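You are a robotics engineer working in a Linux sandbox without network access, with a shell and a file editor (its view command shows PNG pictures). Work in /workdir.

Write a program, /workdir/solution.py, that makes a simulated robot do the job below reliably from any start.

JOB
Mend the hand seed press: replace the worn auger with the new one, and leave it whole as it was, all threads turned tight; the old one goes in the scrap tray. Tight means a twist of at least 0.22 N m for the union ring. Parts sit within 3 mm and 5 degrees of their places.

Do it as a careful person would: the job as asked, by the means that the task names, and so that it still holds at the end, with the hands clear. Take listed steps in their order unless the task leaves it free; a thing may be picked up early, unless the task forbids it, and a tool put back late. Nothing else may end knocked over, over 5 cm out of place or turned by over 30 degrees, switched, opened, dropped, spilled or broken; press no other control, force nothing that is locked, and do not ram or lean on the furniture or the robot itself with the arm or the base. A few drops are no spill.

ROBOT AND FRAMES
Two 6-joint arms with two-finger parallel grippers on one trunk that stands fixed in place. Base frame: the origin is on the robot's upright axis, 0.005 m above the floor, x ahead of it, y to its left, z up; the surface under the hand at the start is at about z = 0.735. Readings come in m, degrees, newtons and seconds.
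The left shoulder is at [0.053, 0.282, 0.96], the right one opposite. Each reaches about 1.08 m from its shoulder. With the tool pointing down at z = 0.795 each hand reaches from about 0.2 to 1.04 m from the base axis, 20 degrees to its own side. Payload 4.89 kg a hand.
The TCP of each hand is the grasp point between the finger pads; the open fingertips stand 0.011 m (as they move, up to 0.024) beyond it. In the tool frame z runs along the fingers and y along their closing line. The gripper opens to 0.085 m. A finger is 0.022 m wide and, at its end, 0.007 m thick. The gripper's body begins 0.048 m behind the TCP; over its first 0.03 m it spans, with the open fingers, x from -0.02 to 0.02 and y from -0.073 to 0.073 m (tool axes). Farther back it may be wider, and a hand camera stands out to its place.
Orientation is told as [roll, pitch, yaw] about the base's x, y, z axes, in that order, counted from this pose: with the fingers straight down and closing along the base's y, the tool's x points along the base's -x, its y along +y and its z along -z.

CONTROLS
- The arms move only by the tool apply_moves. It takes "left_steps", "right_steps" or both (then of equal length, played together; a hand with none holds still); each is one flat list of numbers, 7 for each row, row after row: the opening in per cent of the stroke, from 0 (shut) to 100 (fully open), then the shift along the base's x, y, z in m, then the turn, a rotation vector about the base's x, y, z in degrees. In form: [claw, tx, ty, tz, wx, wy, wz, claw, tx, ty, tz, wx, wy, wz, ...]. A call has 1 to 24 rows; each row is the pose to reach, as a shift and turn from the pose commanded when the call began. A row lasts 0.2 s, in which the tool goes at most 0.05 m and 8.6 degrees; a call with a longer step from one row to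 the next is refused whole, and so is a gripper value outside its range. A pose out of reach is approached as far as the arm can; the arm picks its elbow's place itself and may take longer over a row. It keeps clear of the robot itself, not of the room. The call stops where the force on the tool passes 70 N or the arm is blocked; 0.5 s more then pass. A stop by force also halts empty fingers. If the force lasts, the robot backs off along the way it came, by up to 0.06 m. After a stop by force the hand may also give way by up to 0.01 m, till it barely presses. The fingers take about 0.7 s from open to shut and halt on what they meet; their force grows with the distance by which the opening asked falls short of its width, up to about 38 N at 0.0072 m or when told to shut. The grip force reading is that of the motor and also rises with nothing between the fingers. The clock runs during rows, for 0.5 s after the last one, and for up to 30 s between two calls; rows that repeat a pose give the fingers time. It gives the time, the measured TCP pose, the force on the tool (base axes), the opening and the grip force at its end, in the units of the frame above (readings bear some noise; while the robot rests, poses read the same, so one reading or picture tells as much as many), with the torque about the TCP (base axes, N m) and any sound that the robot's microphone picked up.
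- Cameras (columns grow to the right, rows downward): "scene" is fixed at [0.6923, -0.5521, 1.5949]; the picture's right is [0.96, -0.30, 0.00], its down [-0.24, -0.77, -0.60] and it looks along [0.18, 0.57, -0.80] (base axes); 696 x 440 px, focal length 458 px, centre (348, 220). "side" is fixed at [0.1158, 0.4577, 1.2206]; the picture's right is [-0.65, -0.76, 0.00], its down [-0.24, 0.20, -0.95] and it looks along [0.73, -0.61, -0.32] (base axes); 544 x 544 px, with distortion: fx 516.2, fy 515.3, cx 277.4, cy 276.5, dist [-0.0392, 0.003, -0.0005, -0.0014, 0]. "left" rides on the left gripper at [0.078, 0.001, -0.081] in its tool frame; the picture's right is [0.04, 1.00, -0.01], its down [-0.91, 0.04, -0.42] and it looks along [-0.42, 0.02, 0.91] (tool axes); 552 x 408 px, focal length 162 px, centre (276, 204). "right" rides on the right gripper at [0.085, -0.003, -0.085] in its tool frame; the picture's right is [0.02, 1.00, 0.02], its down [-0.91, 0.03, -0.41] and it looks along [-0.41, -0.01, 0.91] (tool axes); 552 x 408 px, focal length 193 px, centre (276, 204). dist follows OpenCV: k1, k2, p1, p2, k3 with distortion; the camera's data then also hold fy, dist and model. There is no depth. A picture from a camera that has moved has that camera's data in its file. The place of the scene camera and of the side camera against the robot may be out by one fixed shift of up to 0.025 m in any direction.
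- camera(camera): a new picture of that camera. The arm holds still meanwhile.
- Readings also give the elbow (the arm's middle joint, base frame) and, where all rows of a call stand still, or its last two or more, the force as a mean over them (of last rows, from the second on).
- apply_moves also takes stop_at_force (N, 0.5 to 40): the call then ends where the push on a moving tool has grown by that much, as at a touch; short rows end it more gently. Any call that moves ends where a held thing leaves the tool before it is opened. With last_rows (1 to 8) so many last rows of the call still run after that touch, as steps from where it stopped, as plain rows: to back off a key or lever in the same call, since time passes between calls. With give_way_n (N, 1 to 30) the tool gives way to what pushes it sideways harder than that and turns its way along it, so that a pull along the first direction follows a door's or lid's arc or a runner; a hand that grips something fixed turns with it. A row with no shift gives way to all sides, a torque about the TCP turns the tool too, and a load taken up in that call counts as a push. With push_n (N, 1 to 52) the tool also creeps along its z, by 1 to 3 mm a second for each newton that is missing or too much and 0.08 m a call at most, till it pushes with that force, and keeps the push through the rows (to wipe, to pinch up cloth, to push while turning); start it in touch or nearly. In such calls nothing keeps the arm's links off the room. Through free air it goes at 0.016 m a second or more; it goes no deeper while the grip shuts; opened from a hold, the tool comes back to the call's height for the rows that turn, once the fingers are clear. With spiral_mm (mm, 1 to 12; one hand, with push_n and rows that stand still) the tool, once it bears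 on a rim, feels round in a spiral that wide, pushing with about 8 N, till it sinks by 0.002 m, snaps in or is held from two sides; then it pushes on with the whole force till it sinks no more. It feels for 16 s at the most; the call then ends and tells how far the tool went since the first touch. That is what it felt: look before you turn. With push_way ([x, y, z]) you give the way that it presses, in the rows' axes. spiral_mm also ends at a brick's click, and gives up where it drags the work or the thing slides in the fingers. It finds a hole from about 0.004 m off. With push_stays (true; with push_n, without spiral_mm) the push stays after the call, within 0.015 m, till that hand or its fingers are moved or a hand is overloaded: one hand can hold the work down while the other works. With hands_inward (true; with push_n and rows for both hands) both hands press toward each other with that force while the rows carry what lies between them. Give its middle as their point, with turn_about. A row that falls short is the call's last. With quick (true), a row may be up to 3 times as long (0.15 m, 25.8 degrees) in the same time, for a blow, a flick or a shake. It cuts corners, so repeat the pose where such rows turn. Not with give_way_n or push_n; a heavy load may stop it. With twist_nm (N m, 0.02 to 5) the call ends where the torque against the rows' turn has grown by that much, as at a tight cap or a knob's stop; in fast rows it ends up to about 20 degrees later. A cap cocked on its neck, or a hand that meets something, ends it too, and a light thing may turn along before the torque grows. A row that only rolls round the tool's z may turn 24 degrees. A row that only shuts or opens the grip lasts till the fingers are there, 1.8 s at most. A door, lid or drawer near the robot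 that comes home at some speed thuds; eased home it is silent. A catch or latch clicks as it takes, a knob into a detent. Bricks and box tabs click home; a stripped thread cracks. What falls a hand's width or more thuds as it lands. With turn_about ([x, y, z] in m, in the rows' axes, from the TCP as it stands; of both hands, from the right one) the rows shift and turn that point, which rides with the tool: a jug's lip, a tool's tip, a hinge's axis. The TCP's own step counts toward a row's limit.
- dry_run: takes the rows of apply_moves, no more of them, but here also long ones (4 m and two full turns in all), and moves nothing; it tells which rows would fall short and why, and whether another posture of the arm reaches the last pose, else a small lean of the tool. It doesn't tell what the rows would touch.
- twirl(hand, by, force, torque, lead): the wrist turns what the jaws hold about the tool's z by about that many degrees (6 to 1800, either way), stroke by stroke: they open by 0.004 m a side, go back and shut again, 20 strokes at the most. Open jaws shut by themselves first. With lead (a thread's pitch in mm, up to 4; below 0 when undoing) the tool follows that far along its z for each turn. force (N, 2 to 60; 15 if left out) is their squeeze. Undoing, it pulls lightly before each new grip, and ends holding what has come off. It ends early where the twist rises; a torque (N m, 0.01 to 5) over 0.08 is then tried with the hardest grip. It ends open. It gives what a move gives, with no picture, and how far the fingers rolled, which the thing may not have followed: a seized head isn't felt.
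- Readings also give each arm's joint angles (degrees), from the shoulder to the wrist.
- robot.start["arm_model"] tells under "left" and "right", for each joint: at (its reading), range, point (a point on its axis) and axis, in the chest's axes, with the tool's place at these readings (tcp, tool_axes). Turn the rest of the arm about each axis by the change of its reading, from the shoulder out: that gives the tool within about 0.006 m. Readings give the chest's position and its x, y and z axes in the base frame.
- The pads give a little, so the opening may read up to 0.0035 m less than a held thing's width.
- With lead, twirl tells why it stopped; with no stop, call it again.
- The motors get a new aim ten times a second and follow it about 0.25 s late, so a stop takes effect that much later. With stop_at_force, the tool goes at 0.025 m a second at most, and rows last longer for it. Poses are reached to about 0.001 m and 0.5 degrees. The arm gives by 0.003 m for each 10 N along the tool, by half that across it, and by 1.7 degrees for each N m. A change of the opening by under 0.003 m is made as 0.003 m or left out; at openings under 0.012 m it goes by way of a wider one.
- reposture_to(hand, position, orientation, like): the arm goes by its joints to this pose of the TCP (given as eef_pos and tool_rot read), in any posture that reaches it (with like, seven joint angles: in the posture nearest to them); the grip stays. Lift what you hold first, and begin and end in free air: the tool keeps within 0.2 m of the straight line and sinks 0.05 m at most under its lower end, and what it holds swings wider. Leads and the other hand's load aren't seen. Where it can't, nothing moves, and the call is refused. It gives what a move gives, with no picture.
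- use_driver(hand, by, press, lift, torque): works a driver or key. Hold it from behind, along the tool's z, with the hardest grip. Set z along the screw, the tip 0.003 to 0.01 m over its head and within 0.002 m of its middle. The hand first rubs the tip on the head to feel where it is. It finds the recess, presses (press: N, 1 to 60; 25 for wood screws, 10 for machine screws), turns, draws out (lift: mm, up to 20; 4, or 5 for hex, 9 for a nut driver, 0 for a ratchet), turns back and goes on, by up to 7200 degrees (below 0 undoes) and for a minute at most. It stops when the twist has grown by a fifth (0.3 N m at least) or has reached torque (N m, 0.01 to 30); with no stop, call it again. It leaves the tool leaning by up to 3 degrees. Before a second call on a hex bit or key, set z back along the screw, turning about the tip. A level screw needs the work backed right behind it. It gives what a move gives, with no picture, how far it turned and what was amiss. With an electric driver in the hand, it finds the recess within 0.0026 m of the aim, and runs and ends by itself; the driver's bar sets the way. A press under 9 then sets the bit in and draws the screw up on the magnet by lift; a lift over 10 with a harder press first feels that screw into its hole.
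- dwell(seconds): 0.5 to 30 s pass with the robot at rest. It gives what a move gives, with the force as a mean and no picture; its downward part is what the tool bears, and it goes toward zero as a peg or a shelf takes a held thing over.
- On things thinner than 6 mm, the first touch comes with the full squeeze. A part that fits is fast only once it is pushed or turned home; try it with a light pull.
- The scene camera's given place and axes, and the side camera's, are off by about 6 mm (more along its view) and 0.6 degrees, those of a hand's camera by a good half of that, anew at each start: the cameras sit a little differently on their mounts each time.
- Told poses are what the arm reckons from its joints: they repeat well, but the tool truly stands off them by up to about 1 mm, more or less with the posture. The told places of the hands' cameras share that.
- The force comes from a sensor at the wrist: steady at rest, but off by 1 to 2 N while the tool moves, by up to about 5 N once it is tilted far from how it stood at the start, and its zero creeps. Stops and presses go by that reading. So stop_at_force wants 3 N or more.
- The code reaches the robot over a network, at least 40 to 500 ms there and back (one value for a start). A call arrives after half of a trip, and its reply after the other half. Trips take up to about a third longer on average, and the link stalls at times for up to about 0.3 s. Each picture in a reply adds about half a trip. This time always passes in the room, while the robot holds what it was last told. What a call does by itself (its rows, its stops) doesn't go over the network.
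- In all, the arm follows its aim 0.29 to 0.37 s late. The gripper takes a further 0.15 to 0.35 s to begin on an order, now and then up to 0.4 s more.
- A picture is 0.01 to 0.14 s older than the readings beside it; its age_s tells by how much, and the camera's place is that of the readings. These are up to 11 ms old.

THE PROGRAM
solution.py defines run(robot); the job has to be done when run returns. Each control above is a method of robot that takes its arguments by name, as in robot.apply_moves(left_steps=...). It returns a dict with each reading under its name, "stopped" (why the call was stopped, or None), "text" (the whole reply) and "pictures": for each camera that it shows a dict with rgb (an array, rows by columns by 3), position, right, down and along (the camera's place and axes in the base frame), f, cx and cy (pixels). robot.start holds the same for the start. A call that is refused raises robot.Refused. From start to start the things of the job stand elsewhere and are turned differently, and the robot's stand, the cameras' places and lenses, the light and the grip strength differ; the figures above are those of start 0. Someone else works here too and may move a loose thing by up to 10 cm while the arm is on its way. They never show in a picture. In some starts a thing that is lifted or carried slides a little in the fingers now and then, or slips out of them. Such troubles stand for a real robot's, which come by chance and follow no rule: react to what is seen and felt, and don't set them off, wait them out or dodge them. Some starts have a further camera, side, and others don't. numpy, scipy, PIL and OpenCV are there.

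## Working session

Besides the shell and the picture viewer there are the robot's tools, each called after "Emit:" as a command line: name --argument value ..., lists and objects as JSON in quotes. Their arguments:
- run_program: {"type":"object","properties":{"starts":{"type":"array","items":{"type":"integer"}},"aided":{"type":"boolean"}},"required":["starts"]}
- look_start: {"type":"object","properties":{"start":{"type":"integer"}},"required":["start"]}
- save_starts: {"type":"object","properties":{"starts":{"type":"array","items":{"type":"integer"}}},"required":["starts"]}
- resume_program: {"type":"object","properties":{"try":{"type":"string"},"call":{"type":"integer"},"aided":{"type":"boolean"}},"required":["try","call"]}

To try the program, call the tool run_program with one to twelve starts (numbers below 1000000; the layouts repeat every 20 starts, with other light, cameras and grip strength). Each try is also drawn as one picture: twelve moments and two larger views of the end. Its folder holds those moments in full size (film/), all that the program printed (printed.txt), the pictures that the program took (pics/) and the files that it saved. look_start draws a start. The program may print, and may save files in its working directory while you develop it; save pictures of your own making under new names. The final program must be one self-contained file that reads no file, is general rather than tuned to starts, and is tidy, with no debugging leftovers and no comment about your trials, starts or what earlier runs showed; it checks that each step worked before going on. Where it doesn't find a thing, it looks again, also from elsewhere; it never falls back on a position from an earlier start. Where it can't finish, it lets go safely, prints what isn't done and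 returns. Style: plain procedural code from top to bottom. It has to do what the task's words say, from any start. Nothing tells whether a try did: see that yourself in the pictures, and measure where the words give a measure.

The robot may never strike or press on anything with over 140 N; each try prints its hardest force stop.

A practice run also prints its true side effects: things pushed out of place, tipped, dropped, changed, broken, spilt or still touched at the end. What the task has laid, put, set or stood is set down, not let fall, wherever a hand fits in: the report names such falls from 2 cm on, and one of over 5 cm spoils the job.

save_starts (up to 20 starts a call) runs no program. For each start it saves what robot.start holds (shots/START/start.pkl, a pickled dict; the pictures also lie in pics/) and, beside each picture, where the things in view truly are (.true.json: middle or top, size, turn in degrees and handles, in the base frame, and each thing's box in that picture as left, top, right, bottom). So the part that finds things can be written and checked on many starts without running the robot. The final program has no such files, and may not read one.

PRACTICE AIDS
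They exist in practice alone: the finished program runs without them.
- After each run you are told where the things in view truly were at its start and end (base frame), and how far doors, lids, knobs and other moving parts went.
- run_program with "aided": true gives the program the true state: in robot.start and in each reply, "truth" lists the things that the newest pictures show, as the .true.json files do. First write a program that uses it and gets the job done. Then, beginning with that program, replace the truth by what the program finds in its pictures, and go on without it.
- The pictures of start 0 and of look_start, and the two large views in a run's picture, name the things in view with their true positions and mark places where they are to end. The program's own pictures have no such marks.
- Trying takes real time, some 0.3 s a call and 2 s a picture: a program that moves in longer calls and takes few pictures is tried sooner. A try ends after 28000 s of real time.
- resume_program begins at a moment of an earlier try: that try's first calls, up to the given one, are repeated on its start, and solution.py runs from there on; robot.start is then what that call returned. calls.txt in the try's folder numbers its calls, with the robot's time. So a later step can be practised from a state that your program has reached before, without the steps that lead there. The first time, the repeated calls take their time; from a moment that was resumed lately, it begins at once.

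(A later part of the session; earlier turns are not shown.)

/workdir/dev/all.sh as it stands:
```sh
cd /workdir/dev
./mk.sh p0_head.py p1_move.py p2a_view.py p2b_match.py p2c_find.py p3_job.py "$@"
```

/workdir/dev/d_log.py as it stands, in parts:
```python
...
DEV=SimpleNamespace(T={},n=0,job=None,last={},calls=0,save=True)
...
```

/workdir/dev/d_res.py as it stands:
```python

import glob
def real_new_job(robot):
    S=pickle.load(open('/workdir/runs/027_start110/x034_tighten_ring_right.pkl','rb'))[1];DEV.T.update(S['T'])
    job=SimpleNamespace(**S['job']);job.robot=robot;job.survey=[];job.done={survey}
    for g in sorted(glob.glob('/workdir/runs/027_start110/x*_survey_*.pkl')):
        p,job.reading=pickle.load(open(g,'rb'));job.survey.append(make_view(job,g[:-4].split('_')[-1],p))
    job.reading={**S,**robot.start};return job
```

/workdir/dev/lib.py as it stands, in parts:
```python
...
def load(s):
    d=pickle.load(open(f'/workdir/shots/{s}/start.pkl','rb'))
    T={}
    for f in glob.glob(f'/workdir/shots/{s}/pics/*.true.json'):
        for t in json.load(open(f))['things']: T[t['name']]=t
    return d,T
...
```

View /workdir/dev/c136.png

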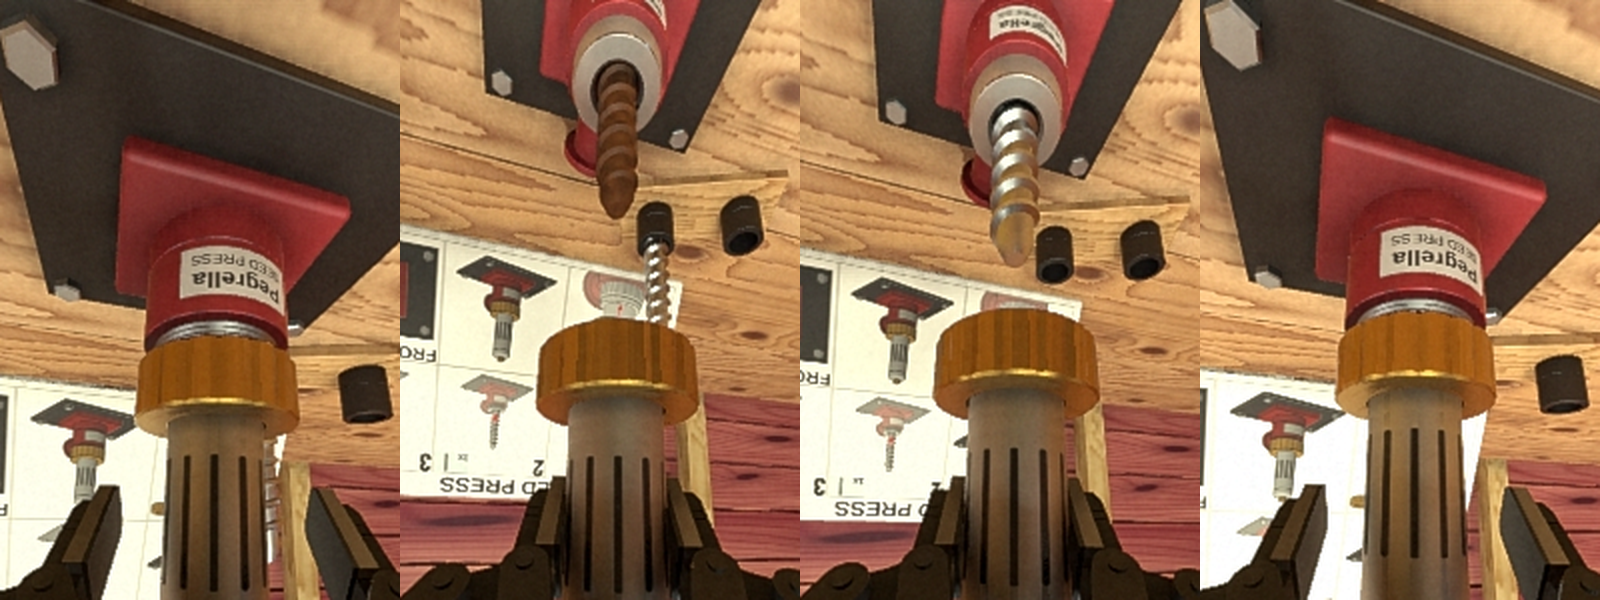

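```bash
cd /workdir && grep -n camera runs/031_start136/calls.txt | sed -n 9,16p | tr '\n' ';'; cat > solution.py <<'E'
def run(robot):
    r = robot.camera(camera="right")
    print([(t["name"], t["yaw"]) for t in r["truth"] if "barrel" in t["name"] or "ring" in t["name"]], robot.start["right_tool_rot"])
E
```

```text
20:20 50.5 s camera;90:90 221.7 s camera;92:92 225.6 s camera;94:94 228.4 s camera;98:98 236.6 s camera;103:103 248.1 s camera;107:107 259.5 s camera;109:109 263.4 s camera;
```

Emit:
resume_program --try "031_start136" --call 170 --aided true

```text
start 136: the program ran to its end; ended at 403 s after 1 calls; force stops 0; side effects: none; picture: runs/033_start136/film.png
truly, at the start (base frame, m): new auger middle [0.954, 0.105, 0.822], turned 148.0 degrees; press barrel middle [0.832, 0.027, 0.872], turned -90.0 degrees; union ring middle [0.832, 0.027, 0.816], turned -90.0 degrees; scrap top [0.772, -0.216, 0.744], turned -53.0 degrees; scrap tray middle [0.772, -0.216, 0.758], turned -53.0 degrees
truly, at the end (base frame, m): new auger middle [0.832, 0.027, 0.829], turned 89.0 degrees; press barrel middle [0.832, 0.027, 0.872], turned -117.0 degrees; union ring middle [0.832, 0.027, 0.822], turned 140.0 degrees; worn auger middle [0.769, -0.215, 0.756], turned 36.0 degrees; scrap top [0.772, -0.216, 0.744], turned -53.0 degrees; auger holder middle [0.94, 0.143, 0.765], turned -69.0 degrees; scrap tray middle [0.772, -0.216, 0.758], turned -53.0 degrees; press leaflet middle [1.141, -0.031, 0.876], turned -90.0 degrees
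[('press barrel', -117.0), ('union ring', 140.0)] [0.3, -49.6, 15.0]
```

Emit:
resume_program --try "031_start136" --call 98 --aided true

```text
start 136: the program ran to its end; ended at 237 s after 1 calls; force stops 0; side effects: none; picture: runs/034_start136/film.png
truly, at the start (base frame, m): new auger middle [0.954, 0.105, 0.822], turned 148.0 degrees; press barrel middle [0.832, 0.027, 0.872], turned -90.0 degrees; union ring middle [0.832, 0.027, 0.816], turned -90.0 degrees; scrap top [0.772, -0.216, 0.744], turned -53.0 degrees; scrap tray middle [0.772, -0.216, 0.758], turned -53.0 degrees
truly, at the end (base frame, m): new auger middle [0.954, 0.105, 0.822], turned 148.0 degrees; press barrel middle [0.832, 0.027, 0.872], turned -88.0 degrees; union ring middle [0.832, 0.027, 0.822], turned -179.0 degrees; scrap top [0.772, -0.216, 0.744], turned -53.0 degrees; auger holder middle [0.94, 0.143, 0.765], turned -69.0 degrees; scrap tray middle [0.772, -0.216, 0.758], turned -53.0 degrees; press leaflet middle [1.141, -0.031, 0.876], turned -90.0 degrees
[('press barrel', -88.0), ('union ring', -179.0)] [-0.1, -49.8, 15.0]
```

Emit:
resume_program --try "031_start136" --call 103 --aided true

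```text
start 136: the program ran to its end; ended at 249 s after 1 calls; force stops 0; side effects: sp barrel is still touched; picture: runs/035_start136/film.png
truly, at the start (base frame, m): new auger middle [0.954, 0.105, 0.822], turned 148.0 degrees; press barrel middle [0.832, 0.027, 0.872], turned -90.0 degrees; union ring middle [0.832, 0.027, 0.816], turned -90.0 degrees; scrap top [0.772, -0.216, 0.744], turned -53.0 degrees; scrap tray middle [0.772, -0.216, 0.758], turned -53.0 degrees
truly, at the end (base frame, m): new auger middle [0.954, 0.105, 0.822], turned 148.0 degrees; press barrel middle [0.832, 0.027, 1.042], turned -90.0 degrees; union ring middle [0.832, 0.027, 0.986], turned -179.0 degrees; worn auger middle [0.832, 0.027, 0.829], turned -90.0 degrees; scrap top [0.772, -0.216, 0.744], turned -53.0 degrees; auger holder middle [0.94, 0.143, 0.765], turned -69.0 degrees; press leaflet middle [1.141, -0.031, 0.876], turned -90.0 degrees; scrap tray middle [0.772, -0.216, 0.758], turned -53.0 degrees
[('press barrel', -90.0), ('union ring', -179.0)] [-0.1, -49.8, 15.0]
```

Emit:
resume_program --try "031_start136" --call 165 --aided true

```text
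start 136: the program ran to its end; ended at 389 s after 1 calls; force stops 0; side effects: sp barrel is still touched; picture: runs/036_start136/film.png
truly, at the start (base frame, m): new auger middle [0.954, 0.105, 0.822], turned 148.0 degrees; press barrel middle [0.832, 0.027, 0.872], turned -90.0 degrees; union ring middle [0.832, 0.027, 0.816], turned -90.0 degrees; scrap top [0.772, -0.216, 0.744], turned -53.0 degrees; scrap tray middle [0.772, -0.216, 0.758], turned -53.0 degrees
truly, at the end (base frame, m): new auger middle [0.832, 0.026, 0.829], turned 90.0 degrees; press barrel middle [0.829, 0.026, 1.012], turned -86.0 degrees; union ring middle [0.828, 0.025, 0.956], turned -170.0 degrees; worn auger middle [0.769, -0.215, 0.756], turned 36.0 degrees; scrap top [0.772, -0.216, 0.744], turned -53.0 degrees; auger holder middle [0.94, 0.143, 0.765], turned -69.0 degrees; press leaflet middle [1.141, -0.031, 0.876], turned -90.0 degrees; scrap tray middle [0.772, -0.216, 0.758], turned -53.0 degrees
[('press barrel', -86.0), ('union ring', -170.0)] [0.3, -49.7, 15.0]
```

Emit:
resume_program --try "031_start136" --call 168 --aided true

```text
start 136: the program ran to its end; ended at 401 s after 1 calls; force stops 0; side effects: sp barrel is still touched; picture: runs/037_start136/film.png
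truly, at the start (base frame, m): new auger middle [0.954, 0.105, 0.822], turned 148.0 degrees; press barrel middle [0.832, 0.027, 0.872], turned -90.0 degrees; union ring middle [0.832, 0.027, 0.816], turned -90.0 degrees; scrap top [0.772, -0.216, 0.744], turned -53.0 degrees; scrap tray middle [0.772, -0.216, 0.758], turned -53.0 degrees
truly, at the end (base frame, m): new auger middle [0.832, 0.026, 0.829], turned 91.0 degrees; press barrel middle [0.832, 0.027, 0.878], turned -119.0 degrees; union ring middle [0.832, 0.027, 0.822], turned 140.0 degrees; worn auger middle [0.769, -0.215, 0.756], turned 36.0 degrees; scrap top [0.772, -0.216, 0.744], turned -53.0 degrees; auger holder middle [0.94, 0.143, 0.765], turned -69.0 degrees; scrap tray middle [0.772, -0.216, 0.758], turned -53.0 degrees; press leaflet middle [1.141, -0.031, 0.876], turned -90.0 degrees
[('press barrel', -119.0), ('union ring', 140.0)] [0.4, -49.6, 15.0]
```

Emit:
resume_program --try "031_start136" --call 167 --aided true

```text
start 136: the program ran to its end; ended at 397 s after 1 calls; force stops 0; side effects: sp barrel is still touched; picture: runs/038_start136/film.png
truly, at the start (base frame, m): new auger middle [0.954, 0.105, 0.822], turned 148.0 degrees; press barrel middle [0.832, 0.027, 0.872], turned -90.0 degrees; union ring middle [0.832, 0.027, 0.816], turned -90.0 degrees; scrap top [0.772, -0.216, 0.744], turned -53.0 degrees; scrap tray middle [0.772, -0.216, 0.758], turned -53.0 degrees
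truly, at the end (base frame, m): new auger middle [0.831, 0.027, 0.829], turned 91.0 degrees; press barrel middle [0.83, 0.026, 0.913], turned -86.0 degrees; union ring middle [0.829, 0.026, 0.857], turned -170.0 degrees; worn auger middle [0.769, -0.215, 0.756], turned 36.0 degrees; scrap top [0.772, -0.216, 0.744], turned -53.0 degrees; auger holder middle [0.94, 0.143, 0.765], turned -69.0 degrees; scrap tray middle [0.772, -0.216, 0.758], turned -53.0 degrees; press leaflet middle [1.141, -0.031, 0.876], turned -90.0 degrees
[('press barrel', -86.0), ('union ring', -170.0)] [0.3, -49.7, 15.0]
```

```bash
cd /workdir && cp dev/clean_030.py solution.py; grep -n "refit_barrel.*passed its limit\|lower_onto.*passed its limit" runs/*/log.txt | cut -c1-330 | head; echo; grep -h -B1 "^# lower_onto_press" runs/027_*/log.txt runs/018_*/log.txt | grep -A1 " r \(refit\|lower\)" | grep "^#" | awk '{print $NF}' | tr '\n' ' '
```

```text
runs/024_start1/log.txt:304:253 623.7 r lower_onto_press/feel/play [0.6644, 0.0728, 0.8768] [-0.5, -49.7, 18.0] F [3.1, -11.2, 0.8] M [-0.48, -0.01, -0.15] g 0.0324 24.8 stops so far: 1, the hardest at 70 N stopped in row 11 (right hand): the force on the tool passed its limit at 70 N (the readings are from after the stop); the 
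runs/029_start0/log.txt:384:311 689.7 r refit_barrel/square_barrel/play [0.7951, 0.0357, 0.8628] [-42.4, -54.6, 2.6] F [2.5, -8.3, -37.3] M [0.12, -3.62, 0.04] g 0.0675 2.3 stops so far: 2, the hardest at 714 N stopped in row 1 (right hand): the force on the tool passed its limit at 285 N (the readings are from after the stop); 
runs/029_start0/log.txt:388:313 692.3 r refit_barrel/square_barrel/play [0.7935, 0.0331, 0.8641] [-46.1, -60.4, 7.0] F [-29.9, -24.7, 0.6] M [1.26, -1.22, 0.69] g 0.0484 26.7 stops so far: 4, the hardest at 714 N stopped in row 2 (right hand): the force on the tool passed its limit at 128 N (the readings are from after the stop)
runs/029_start0/log.txt:395:317 696.7 r refit_barrel/release/play [0.7989, 0.0384, 0.8577] [-44.1, -57.8, 5.4] F [13.5, 7.4, -15.2] M [-0.02, -1.3, -0.61] g 0.0748 0.1 stops so far: 5, the hardest at 714 N stopped in row 3 (right hand): the force on the tool passed its limit at 148 N (the readings are from after the stop); the c

0.2 -0.1 0.2 0.1 0.2 0.2 1.8 0.5 0.6 0.3 -1.0 0.5 -0.0 0.1 -0.1 -0.0 
```

```bash
cd /workdir && sed -n 300,310p runs/024_start1/log.txt | cut -c1-260; python - <<'E'
import glob,re
for f in sorted(glob.glob('runs/0[123]*/log.txt')):
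    L=open(f).read().split('\n')
    for i,l in enumerate(L):
        if l.startswith('# lower_onto_press') and any('square_barrel' in x for x in L[i:i+3]):
            v=float(l.split()[-1])
            if v>2.5:
                h=[x for x in L[:i] if x.startswith('# check_hold')][-1]
                print(f[5:-8],v,h[12:90],'|',L[i-1].split('] F')[1][:60],'|',[x for x in L[i:i+8] if x.startswith('# read_sl')][:1])
E
```

```text
250 612.1 PIC 48 hover_over_press right
# check_hold [0.46] barrel hold [-0.7 -0.1  0.8] err [-0.1 -0.2 -0.1] 0
251 615.0 r refit_barrel/lower_onto_press/play [0.6654, 0.0728, 0.9756] [-0.2, -49.7, 17.3] F [-0.7, 0.6, -2.8] M [-0.05, 0.32, -0.08] g 0.032 24.1
252 620.7 r lower_onto_press/feel/play [0.6656, 0.0724, 0.9046] [-0.2, -49.7, 17.3] F [-1.0, 0.3, -3.2] M [-0.01, 0.26, -0.09] g 0.032 24.8
253 623.7 r lower_onto_press/feel/play [0.6644, 0.0728, 0.8768] [-0.5, -49.7, 18.0] F [3.1, -11.2, 0.8] M [-0.48, -0.01, -0.15] g 0.0324 24.8 stops so far: 1, the hardest at 70 N stopped in row 11 (right hand): the force on the tool passed its limit at 70 N (t
   INHAND CHANGED 623.7 press barrel [-0.2 -0.2  6.1] tilt 1 yaw -113.0 tool [ 0.6644  0.0728  0.8768 17.6187 -0.3234 49.7011] gap 0.0324
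254 631.3 r refit_barrel/lower_onto_press/play [0.6664, 0.0683, 0.8726] [5.4, -49.6, 14.6] F [-2.1, 0.9, -1.5] M [-0.13, 0.22, -0.07] g 0.032 23.9 the right tool went since the first touch: [0.002, -0.0046, -0.0044] stops so far: 1, the hardest at 70 N stopped
255 632.8 r lower_onto_press/feel/play [0.6663, 0.0683, 0.8726] [5.4, -49.6, 14.6] F [-0.6, 1.1, -1.6] M [-0.12, 0.2, -0.05] g 0.032 24.7 stops so far: 1, the hardest at 70 N stopped in row 3 (right hand): TOUCH t
256 650.4 r refit_barrel/lower_onto_press/play [0.6649, 0.0685, 0.8716] [5.4, -50.8, 12.6] F [8.1, 1.1, 4.0] M [-0.34, -0.2, -0.05] g 0.032 24.8 the right tool went since the first touch: [-0.0014, 0.0004, -0.0006] stops so far: 1, the hardest at 70 N
257 651.8 r lower_onto_press/feel/play [0.665, 0.0684, 0.8717] [5.2, -50.8, 12.6] F [-1.0, 1.3, -0.6] M [-0.05, 0.17, -0.1] g 0.032 25.1 stops so far: 1, the hardest at 70 N stopped in row 3 (right hand): TOUCH t
258 669.4 r refit_barrel/lower_onto_press/play [0.6645, 0.0702, 0.8712] [3.8, -52.5, 15.4] F [10.3, -8.5, 4.7] M [-0.61, -0.12, -0.11] g 0.032 25.0 the right tool went since the first touch: [-0.0008, 0.0018, -0.0009] stops so far: 1, the hardest at 70 N
024_start1 3.9  [0.46] barrel hold [-0.7 -0.1  0.8] err [-0.1 -0.2 -0.1] 0 |  [10.3, -8.5, 4.7] M [-0.61, -0.12, -0.11] g 0.032 25.0 the  | ['# read_slots [] -0.2 -10.8 0.2 -28.0']
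029_start0 5.8  [0.25] barrel hold [ 4.5 13.   8. ] err [-8.8  0.3  6.4] 9 |  [0.5, 1.1, -2.2] M [0.1, -0.02, -0.12] g 0.0344 37.7 right  | ['# read_slots [] -0.7 1.5 0.5 225.0']
032_start136 6.4  [0.54] barrel hold [ 3.6 -0.   0.4] err [2.5 0.  0.7] 1 |  [1.7, -0.3, -6.3] M [0.04, -0.11, -0.02] g 0.0336 25.8 stop | ['# read_slots [] 0.3 -13.1 1.9 0.0']
```

```bash
cd /workdir && cat > dev/t30.py <<'E'
import glob,pickle,sys,numpy as np
for d in sorted(glob.glob('runs/02[0-7]_*')+glob.glob('runs/032_*')+glob.glob('runs/018_*')):
    fs=sorted(glob.glob(d+'/x*.pkl'))
    sq=[i for i,f in enumerate(fs) if 'square_barrel' in f]
    if not sq: continue
    try:
        T0=pickle.load(open(fs[min(8,sq[0]-1)],'rb'))[1]['T'];m=pickle.load(open(fs[sq[0]-1],'rb'))[1];T1=pickle.load(open(fs[sq[0]],'rb'))[1]['T'];T2=pickle.load(open(fs[-1],'rb'))[1]['T']
        T=m['T']
        print(d[5:],np.round((np.array(T['union ring']['centre'])-T2['union ring']['centre'])[:2]*1000),T['press barrel']['tilt'],T1['press barrel']['yaw']-T['press barrel']['yaw'],T1['union ring']['yaw']-T['union ring']['yaw'],end=' | ')
    except Exception as e: pass
E
python dev/t30.py
```

```text
018_start18 [0. 0.] 0 0.0 0.0 | 018_start5 [-1.  0.] 0 0.0 0.0 | 018_start6 [1. 0.] 0 0.0 0.0 | 018_start8 [0. 0.] 0 1.0 0.0 | 020_start18 [ 1. -1.] 0 0.0 0.0 | 020_start2 [1. 0.] 0 0.0 0.0 | 020_start4 [3. 1.] 6 0.0 5.0 | 020_start6 [1. 0.] 0 0.0 0.0 | 022_start18 [0. 0.] 0 0.0 0.0 | 022_start3 [ 0. -2.] 0 -1.0 0.0 | 023_start11 [1. 1.] 0 0.0 0.0 | 023_start5 [0. 1.] 0 0.0 6.0 | 023_start7 [0. 0.] 0 0.0 0.0 | 023_start8 [1. 0.] 0 0.0 1.0 | 023_start9 [0. 0.] 0 0.0 0.0 | 024_start1 [-1.  1.] 0 -28.0 -67.0 | 024_start11 [-4. -1.] 4 0.0 7.0 | 024_start12 [-1.  0.] 0 1.0 0.0 | 024_start13 [-1.  0.] 0 0.0 0.0 | 024_start14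 [0. 0.] 0 0.0 0.0 | 024_start2 [0. 0.] 1 0.0 0.0 | 026_start1 [-5. -1.] 1 0.0 -7.0 | 027_start110 [-2.  0.] 0 0.0 0.0 | 027_start111 [0. 0.] 0 0.0 0.0 | 027_start112 [-1.  0.] 0 0.0 0.0 | 027_start113 [-1.  0.] 0 0.0 0.0 | 027_start114 [ 0. -1.] 0 0.0 0.0 | 027_start115 [0. 0.] 1 0.0 0.0 | 027_start116 [-1.  0.] 0 0.0 0.0 | 027_start117 [ 0. -1.] 0 -1.0 -2.0 | 027_start118 [0. 0.] 1 0.0 1.0 | 027_start119 [1. 0.] 0 0.0 0.0 | 027_start120 [0. 0.] 0 0.0 -1.0 | 027_start121 [0. 1.] 0 0.0 0.0 | 032_start126 [0. 0.] 0 0.0 0.0 | 032_start136 [-1.  2.] 1 0.0 -4.0 | 
```

```bash
cd /workdir && sh dev/all.sh && md5sum solution.py dev/clean_030.py
```

```text
1523 ../solution.py
8a4528114d7c0899c85ccd3dcc678178  solution.py
8a4528114d7c0899c85ccd3dcc678178  dev/clean_030.py
```

Emit:
run_program --starts '[4042,7305,12688,25931,40214,63377,90860,215463,508716,777779]'

```text
start 4042: the program ran to its end; ended at 654 s after 280 calls; force stops 0; side effects: none; picture: runs/039_start4042/film.png
truly, at the start (base frame, m): new auger middle [0.666, 0.093, 0.814], turned 7.0 degrees; press barrel middle [0.77, -0.031, 0.862], turned -90.0 degrees; union ring middle [0.77, -0.031, 0.808], turned -90.0 degrees; scrap top [0.732, -0.277, 0.738], turned -72.0 degrees; auger holder middle [0.662, 0.131, 0.758], turned -85.0 degrees
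truly, at the end (base frame, m): new auger middle [0.77, -0.031, 0.82], turned 1.0 degrees; press barrel middle [0.77, -0.031, 0.862], turned -91.0 degrees; union ring middle [0.77, -0.031, 0.808], turned 81.0 degrees; worn auger middle [0.734, -0.276, 0.749], turned -6.0 degrees; scrap top [0.732, -0.277, 0.738], turned -72.0 degrees; auger holder middle [0.662, 0.131, 0.758], turned -85.0 degrees
The press is mended.

start 7305: the program ran to its end; ended at 609 s after 280 calls; force stops 0; side effects: none; picture: runs/039_start7305/film.png
truly, at the start (base frame, m): new auger middle [0.733, 0.172, 0.826], turned 38.0 degrees; press barrel middle [0.75, -0.039, 0.875], turned -94.0 degrees; union ring middle [0.75, -0.039, 0.821], turned -94.0 degrees; scrap top [0.66, -0.269, 0.751], turned -146.0 degrees; scrap tray middle [0.66, -0.269, 0.764], turned -146.0 degrees
truly, at the end (base frame, m): new auger middle [0.75, -0.039, 0.833], turned -4.0 degrees; press barrel middle [0.75, -0.038, 0.875], turned -96.0 degrees; union ring middle [0.75, -0.039, 0.821], turned -41.0 degrees; worn auger middle [0.662, -0.27, 0.762], turned 123.0 degrees; scrap top [0.66, -0.269, 0.751], turned -146.0 degrees; scrap tray middle [0.66, -0.269, 0.764], turned -146.0 degrees
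The press is mended.

start 12688: the program ran to its end; ended at 705 s after 284 calls; force stops 0; side effects: none; picture: runs/039_start12688/film.png
truly, at the start (base frame, m): new auger middle [0.791, 0.159, 0.819], turned -87.0 degrees; press barrel middle [0.786, 0.027, 0.863], turned -83.0 degrees; union ring middle [0.786, 0.027, 0.814], turned -83.0 degrees; scrap top [0.825, -0.177, 0.75], turned -125.0 degrees
truly, at the end (base frame, m): new auger middle [0.786, 0.028, 0.825], turned -83.0 degrees; press barrel middle [0.787, 0.028, 0.863], turned -83.0 degrees; union ring middle [0.786, 0.027, 0.814], turned -22.0 degrees; worn auger middle [0.828, -0.176, 0.761], turned -10.0 degrees; scrap top [0.825, -0.177, 0.75], turned -125.0 degrees
The press is mended.

start 25931: the program ran to its end; ended at 696 s after 317 calls; force stops 0; side effects: none; picture: runs/039_start25931/film.png
truly, at the start (base frame, m): new auger middle [0.814, 0.251, 0.829], turned 173.0 degrees; press barrel middle [0.8, 0.102, 0.877], turned -90.0 degrees; union ring middle [0.8, 0.102, 0.823], turned -90.0 degrees; scrap top [0.845, -0.088, 0.753], turned -76.0 degrees; auger holder middle [0.813, 0.29, 0.773], turned -90.0 degrees
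truly, at the end (base frame, m): new auger middle [0.8, 0.101, 0.835], turned -180.0 degrees; press barrel middle [0.799, 0.102, 0.877], turned -91.0 degrees; union ring middle [0.8, 0.102, 0.823], turned -89.0 degrees; worn auger middle [0.841, -0.089, 0.764], turned 26.0 degrees; scrap top [0.845, -0.088, 0.753], turned -76.0 degrees; auger holder middle [0.813, 0.29, 0.773], turned -90.0 degrees
The press is mended.

start 40214: the program ran to its end; ended at 701 s after 317 calls; force stops 0; side effects: none; picture: runs/039_start40214/film.png
truly, at the start (base frame, m): new auger middle [0.763, 0.336, 0.808], turned 3.0 degrees; press barrel middle [0.804, 0.154, 0.852], turned -87.0 degrees; union ring middle [0.804, 0.154, 0.803], turned -87.0 degrees; scrap top [0.883, -0.08, 0.74], turned -127.0 degrees; auger holder middle [0.751, 0.369, 0.757], turned -70.0 degrees
truly, at the end (base frame, m): new auger middle [0.804, 0.153, 0.814], turned 3.0 degrees; press barrel middle [0.804, 0.153, 0.852], turned -88.0 degrees; union ring middle [0.804, 0.154, 0.803], turned -4.0 degrees; worn auger middle [0.881, -0.078, 0.75], turned 120.0 degrees; scrap top [0.883, -0.08, 0.74], turned -127.0 degrees; auger holder middle [0.751, 0.369, 0.757], turned -70.0 degrees
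The press is mended.

start 63377: the program ran to its end; ended at 641 s after 262 calls; force stops 0; side effects: none; picture: runs/039_start63377/film.png
truly, at the start (base frame, m): new auger middle [0.719, 0.139, 0.817], turned 158.0 degrees; press barrel middle [0.689, -0.034, 0.867], turned -88.0 degrees; union ring middle [0.689, -0.034, 0.81], turned -88.0 degrees; scrap top [0.646, -0.321, 0.738], turned -85.0 degrees; auger holder middle [0.713, 0.18, 0.758], turned -83.0 degrees
truly, at the end (base frame, m): new auger middle [0.688, -0.034, 0.823], turned 93.0 degrees; press barrel middle [0.689, -0.034, 0.867], turned -87.0 degrees; union ring middle [0.689, -0.034, 0.81], turned -17.0 degrees; worn auger middle [0.647, -0.32, 0.75], turned 5.0 degrees; scrap top [0.646, -0.321, 0.738], turned -85.0 degrees; scrap tray middle [0.646, -0.321, 0.752], turned -85.0 degrees; auger holder middle [0.713, 0.18, 0.758], turned -83.0 degrees
The press is mended.

start 90860: the program ran to its end; ended at 600 s after 271 calls; force stops 0; side effects: none; picture: runs/039_start90860/film.png
truly, at the start (base frame, m): new auger middle [0.795, 0.256, 0.818], turned -170.0 degrees; press barrel middle [0.774, 0.044, 0.869], turned -89.0 degrees; union ring middle [0.774, 0.044, 0.812], turned -89.0 degrees; scrap top [0.703, -0.181, 0.739], turned -119.0 degrees; auger holder middle [0.77, 0.288, 0.76], turned -53.0 degrees
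truly, at the end (base frame, m): new auger middle [0.775, 0.045, 0.825], turned -179.0 degrees; press barrel middle [0.775, 0.045, 0.869], turned -90.0 degrees; union ring middle [0.774, 0.044, 0.812], turned 2.0 degrees; worn auger middle [0.7, -0.179, 0.751], turned -29.0 degrees; scrap top [0.703, -0.181, 0.739], turned -119.0 degrees; auger holder middle [0.77, 0.288, 0.76], turned -53.0 degrees
The press is mended.

start 215463: the program ran to its end; ended at 772 s after 346 calls; force stops 0; side effects: none; picture: runs/039_start215463/film.png
truly, at the start (base frame, m): new auger middle [0.829, 0.149, 0.827], turned 118.0 degrees; press barrel middle [0.744, -0.066, 0.876], turned -94.0 degrees; union ring middle [0.744, -0.066, 0.821], turned -94.0 degrees; scrap top [0.71, -0.315, 0.749], turned -102.0 degrees; scrap tray middle [0.71, -0.315, 0.763], turned -102.0 degrees
truly, at the end (base frame, m): new auger middle [0.744, -0.067, 0.833], turned 176.0 degrees; press barrel middle [0.744, -0.067, 0.876], turned -93.0 degrees; union ring middle [0.744, -0.066, 0.821], turned -71.0 degrees; worn auger middle [0.702, -0.312, 0.761], turned -12.0 degrees; scrap top [0.71, -0.315, 0.749], turned -102.0 degrees; scrap tray middle [0.71, -0.315, 0.763], turned -102.0 degrees
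Trouble: the new auger slipped out of the fingers
Trouble: the new auger lay against the leaflet
Trouble: the new auger needs another grip to be stood on the press
The press is mended.

start 508716: the program ran to its end; ended at 593 s after 271 calls; force stops 0; side effects: none; picture: runs/039_start508716/film.png
truly, at the start (base frame, m): new auger middle [0.954, 0.105, 0.822], turned 148.0 degrees; press barrel middle [0.832, 0.027, 0.872], turned -90.0 degrees; union ring middle [0.832, 0.027, 0.816], turned -90.0 degrees; scrap top [0.772, -0.216, 0.744], turned -53.0 degrees; scrap tray middle [0.772, -0.216, 0.758], turned -53.0 degrees; auger holder middle [0.94, 0.143, 0.765], turned -69.0 degrees
truly, at the end (base frame, m): new auger middle [0.832, 0.026, 0.829], turned 90.0 degrees; press barrel middle [0.832, 0.026, 0.872], turned -89.0 degrees; union ring middle [0.832, 0.027, 0.816], turned -39.0 degrees; worn auger middle [0.772, -0.215, 0.756], turned 36.0 degrees; scrap top [0.772, -0.216, 0.744], turned -53.0 degrees
The press is mended.

start 777779: the program ran to its end; ended at 695 s after 328 calls; force stops 0; side effects: none; picture: runs/039_start777779/film.png
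truly, at the start (base frame, m): new auger middle [0.609, 0.115, 0.825], turned 39.0 degrees; press barrel middle [0.726, -0.008, 0.875], turned -91.0 degrees; union ring middle [0.726, -0.008, 0.819], turned -91.0 degrees; scrap top [0.62, -0.22, 0.745], turned -71.0 degrees; scrap tray middle [0.62, -0.22, 0.758], turned -71.0 degrees; auger holder middle [0.596, 0.154, 0.766], turned -72.0 degrees
truly, at the end (base frame, m): new auger middle [0.726, -0.008, 0.831], turned -1.0 degrees; press barrel middle [0.726, -0.007, 0.875], turned -91.0 degrees; union ring middle [0.726, -0.008, 0.819], turned 13.0 degrees; worn auger middle [0.628, -0.217, 0.757], turned 31.0 degrees; scrap top [0.62, -0.22, 0.745], turned -71.0 degrees; auger holder middle [0.596, 0.154, 0.766], turned -72.0 degrees
Trouble: the barrel is stuck
The press is mended.
```

View /workdir/runs/039_start215463/film.png

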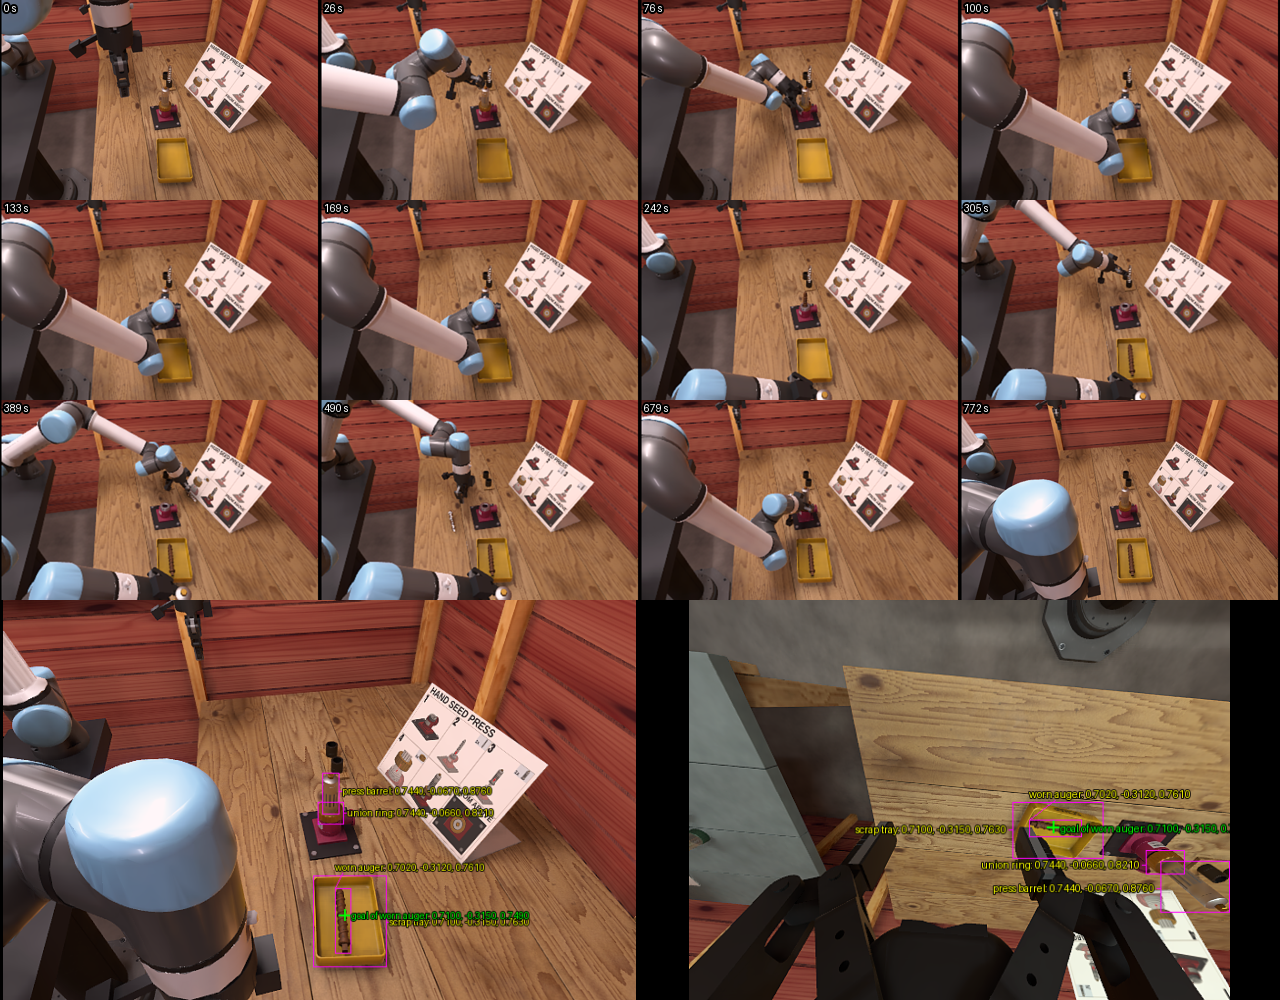

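```bash
cd /workdir && cmp solution.py runs/039_start4042/solution.py && echo same && grep -c "" solution.py && grep -n "print(" solution.py
```

```text
same
1523
1488:    print("Trouble:", trouble)
1493:            print("Trouble:", further)
1523:    print("Not done: " + "; ".join(undone) if undone else "The press is mended.")
```

```bash
cd /workdir && cat dev/mkres.py; grep -n "PIC 6[2-6]" runs/029_start0/log.txt; sed -n 358,367p runs/029_start0/log.txt | cut -c1-170
```

```text
# mkres.py run_start xfile done_steps : overlay that restores the job of a saved picture
import sys,glob,pickle
run,n,done=sys.argv[1],int(sys.argv[2]),sys.argv[3]
f=glob.glob(f'/workdir/runs/{run}/x{n:03d}_*')[0];S=pickle.load(open(f,'rb'))[1]
print('resume at call',S['call'])
open('d_res.py','w').write(f'''
import glob
def real_new_job(robot):
    S=pickle.load(open({f!r},'rb'))[1];DEV.T.update(S['T'])
    job=SimpleNamespace(**S['job']);job.robot=robot;job.survey=[];job.done={{{done}}}
    for g in sorted(glob.glob('/workdir/runs/{run}/x*_survey_*.pkl')):
        p,job.reading=pickle.load(open(g,'rb'));job.survey.append(make_view(job,g[:-4].split('_')[-1],p))
    job.reading={{**S,**robot.start}};return job
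''')
348:285 601.2 PIC 62 look_over right
350:287 603.2 PIC 63 look_over right
364:297 629.1 PIC 64 take right
367:299 634.6 PIC 65 hover_over_press right
369:301 636.4 PIC 66 hover_over_press right
293 620.6 r reach_round_lying/feel/play [0.6151, 0.0335, 0.7765] [0.1, 26.4, -89.4] F [0.6, 0.0, -0.4] M [-0.05, 0.01, 0.01] g 0.0392 0.1
# reach_round_lying [] True [ 0.0516 62.8518  0.0121]
294 622.4 r grip/set_jaws/play [0.6148, 0.0334, 0.7764] [0.1, 26.3, -89.4] F [0.2, -0.2, -0.8] M [-0.07, -0.07, -0.02] g 0.0344 37.9
295 626.9 r take/feel/play [0.6144, 0.0332, 0.8662] [0.0, 26.1, -89.4] F [0.3, 0.9, -6.7] M [-0.3, -0.01, -0.02] g 0.0344 37.7
   INHAND first 626.9 press barrel [ 2.1  0.7 22.4] tilt 98 yaw -172.0 tool [  0.6144   0.0332   0.8662 -89.4      0.     -26.1   ] gap 0.0344
296 629.1 r refit_barrel/take/play [0.6144, 0.0338, 0.9457] [0.0, 26.1, -89.4] F [0.2, 0.2, -6.3] M [-0.24, -0.04, -0.02] g 0.0344 37.8
297 629.1 PIC 64 take right
# check_hold [0.34] barrel hold [-1.7 13.   8. ] err [10.3 -0.7  8. ] 98
298 634.6 r hover_over_press/travel/play [0.765, 0.0502, 1.0341] [0.1, -62.9, -32.3] F [-0.3, 0.3, -4.5] M [0.17, 0.13, -0.11] g 0.0344 37.7
299 634.6 PIC 65 hover_over_press right
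```

```bash
cd /workdir/dev && python mkres.py 029_start0 65 survey,undo_ring,lift_barrel,remove_worn_auger,fit_new_auger && sh all.sh d_log.py d_err.py d_res.py
```

```text
resume at call 299
1611 ../solution.py
```

Emit:
resume_program --try "029_start0" --call 297 --aided true

```text
start 0: the program ran to its end; ended at 864 s after 105 calls; force stops 0; side effects: none; picture: runs/040_start0/film.png
truly, at the start (base frame, m): new auger middle [0.795, 0.256, 0.818], turned -170.0 degrees; press barrel middle [0.774, 0.044, 0.869], turned -89.0 degrees; union ring middle [0.774, 0.044, 0.812], turned -89.0 degrees; scrap top [0.703, -0.181, 0.739], turned -119.0 degrees; scrap tray middle [0.703, -0.181, 0.751], turned -119.0 degrees
truly, at the end (base frame, m): new auger middle [0.774, 0.045, 0.825], turned -179.0 degrees; press barrel middle [0.775, 0.045, 0.869], turned -147.0 degrees; union ring middle [0.774, 0.044, 0.812], turned -60.0 degrees; worn auger middle [0.697, -0.194, 0.751], turned -17.0 degrees; scrap top [0.697, -0.194, 0.739], turned -120.0 degrees; auger holder middle [0.77, 0.288, 0.76], turned -53.0 degrees
   INHAND CHANGED 667.4 press barrel [ 5.3 -0.3 21. ] tilt 0 yaw -147.0 tool [  0.7582   0.0487   0.
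The press is mended.
```

```bash
cd /workdir && sh dev/all.sh && cmp solution.py runs/039_start4042/solution.py && cmp solution.py runs/030_start122/solution.py && echo "final file = tested file"; grep -c "pickle\|open(\|DEV\|truth" solution.py
```

```text
1523 ../solution.py
final file = tested file
0
```

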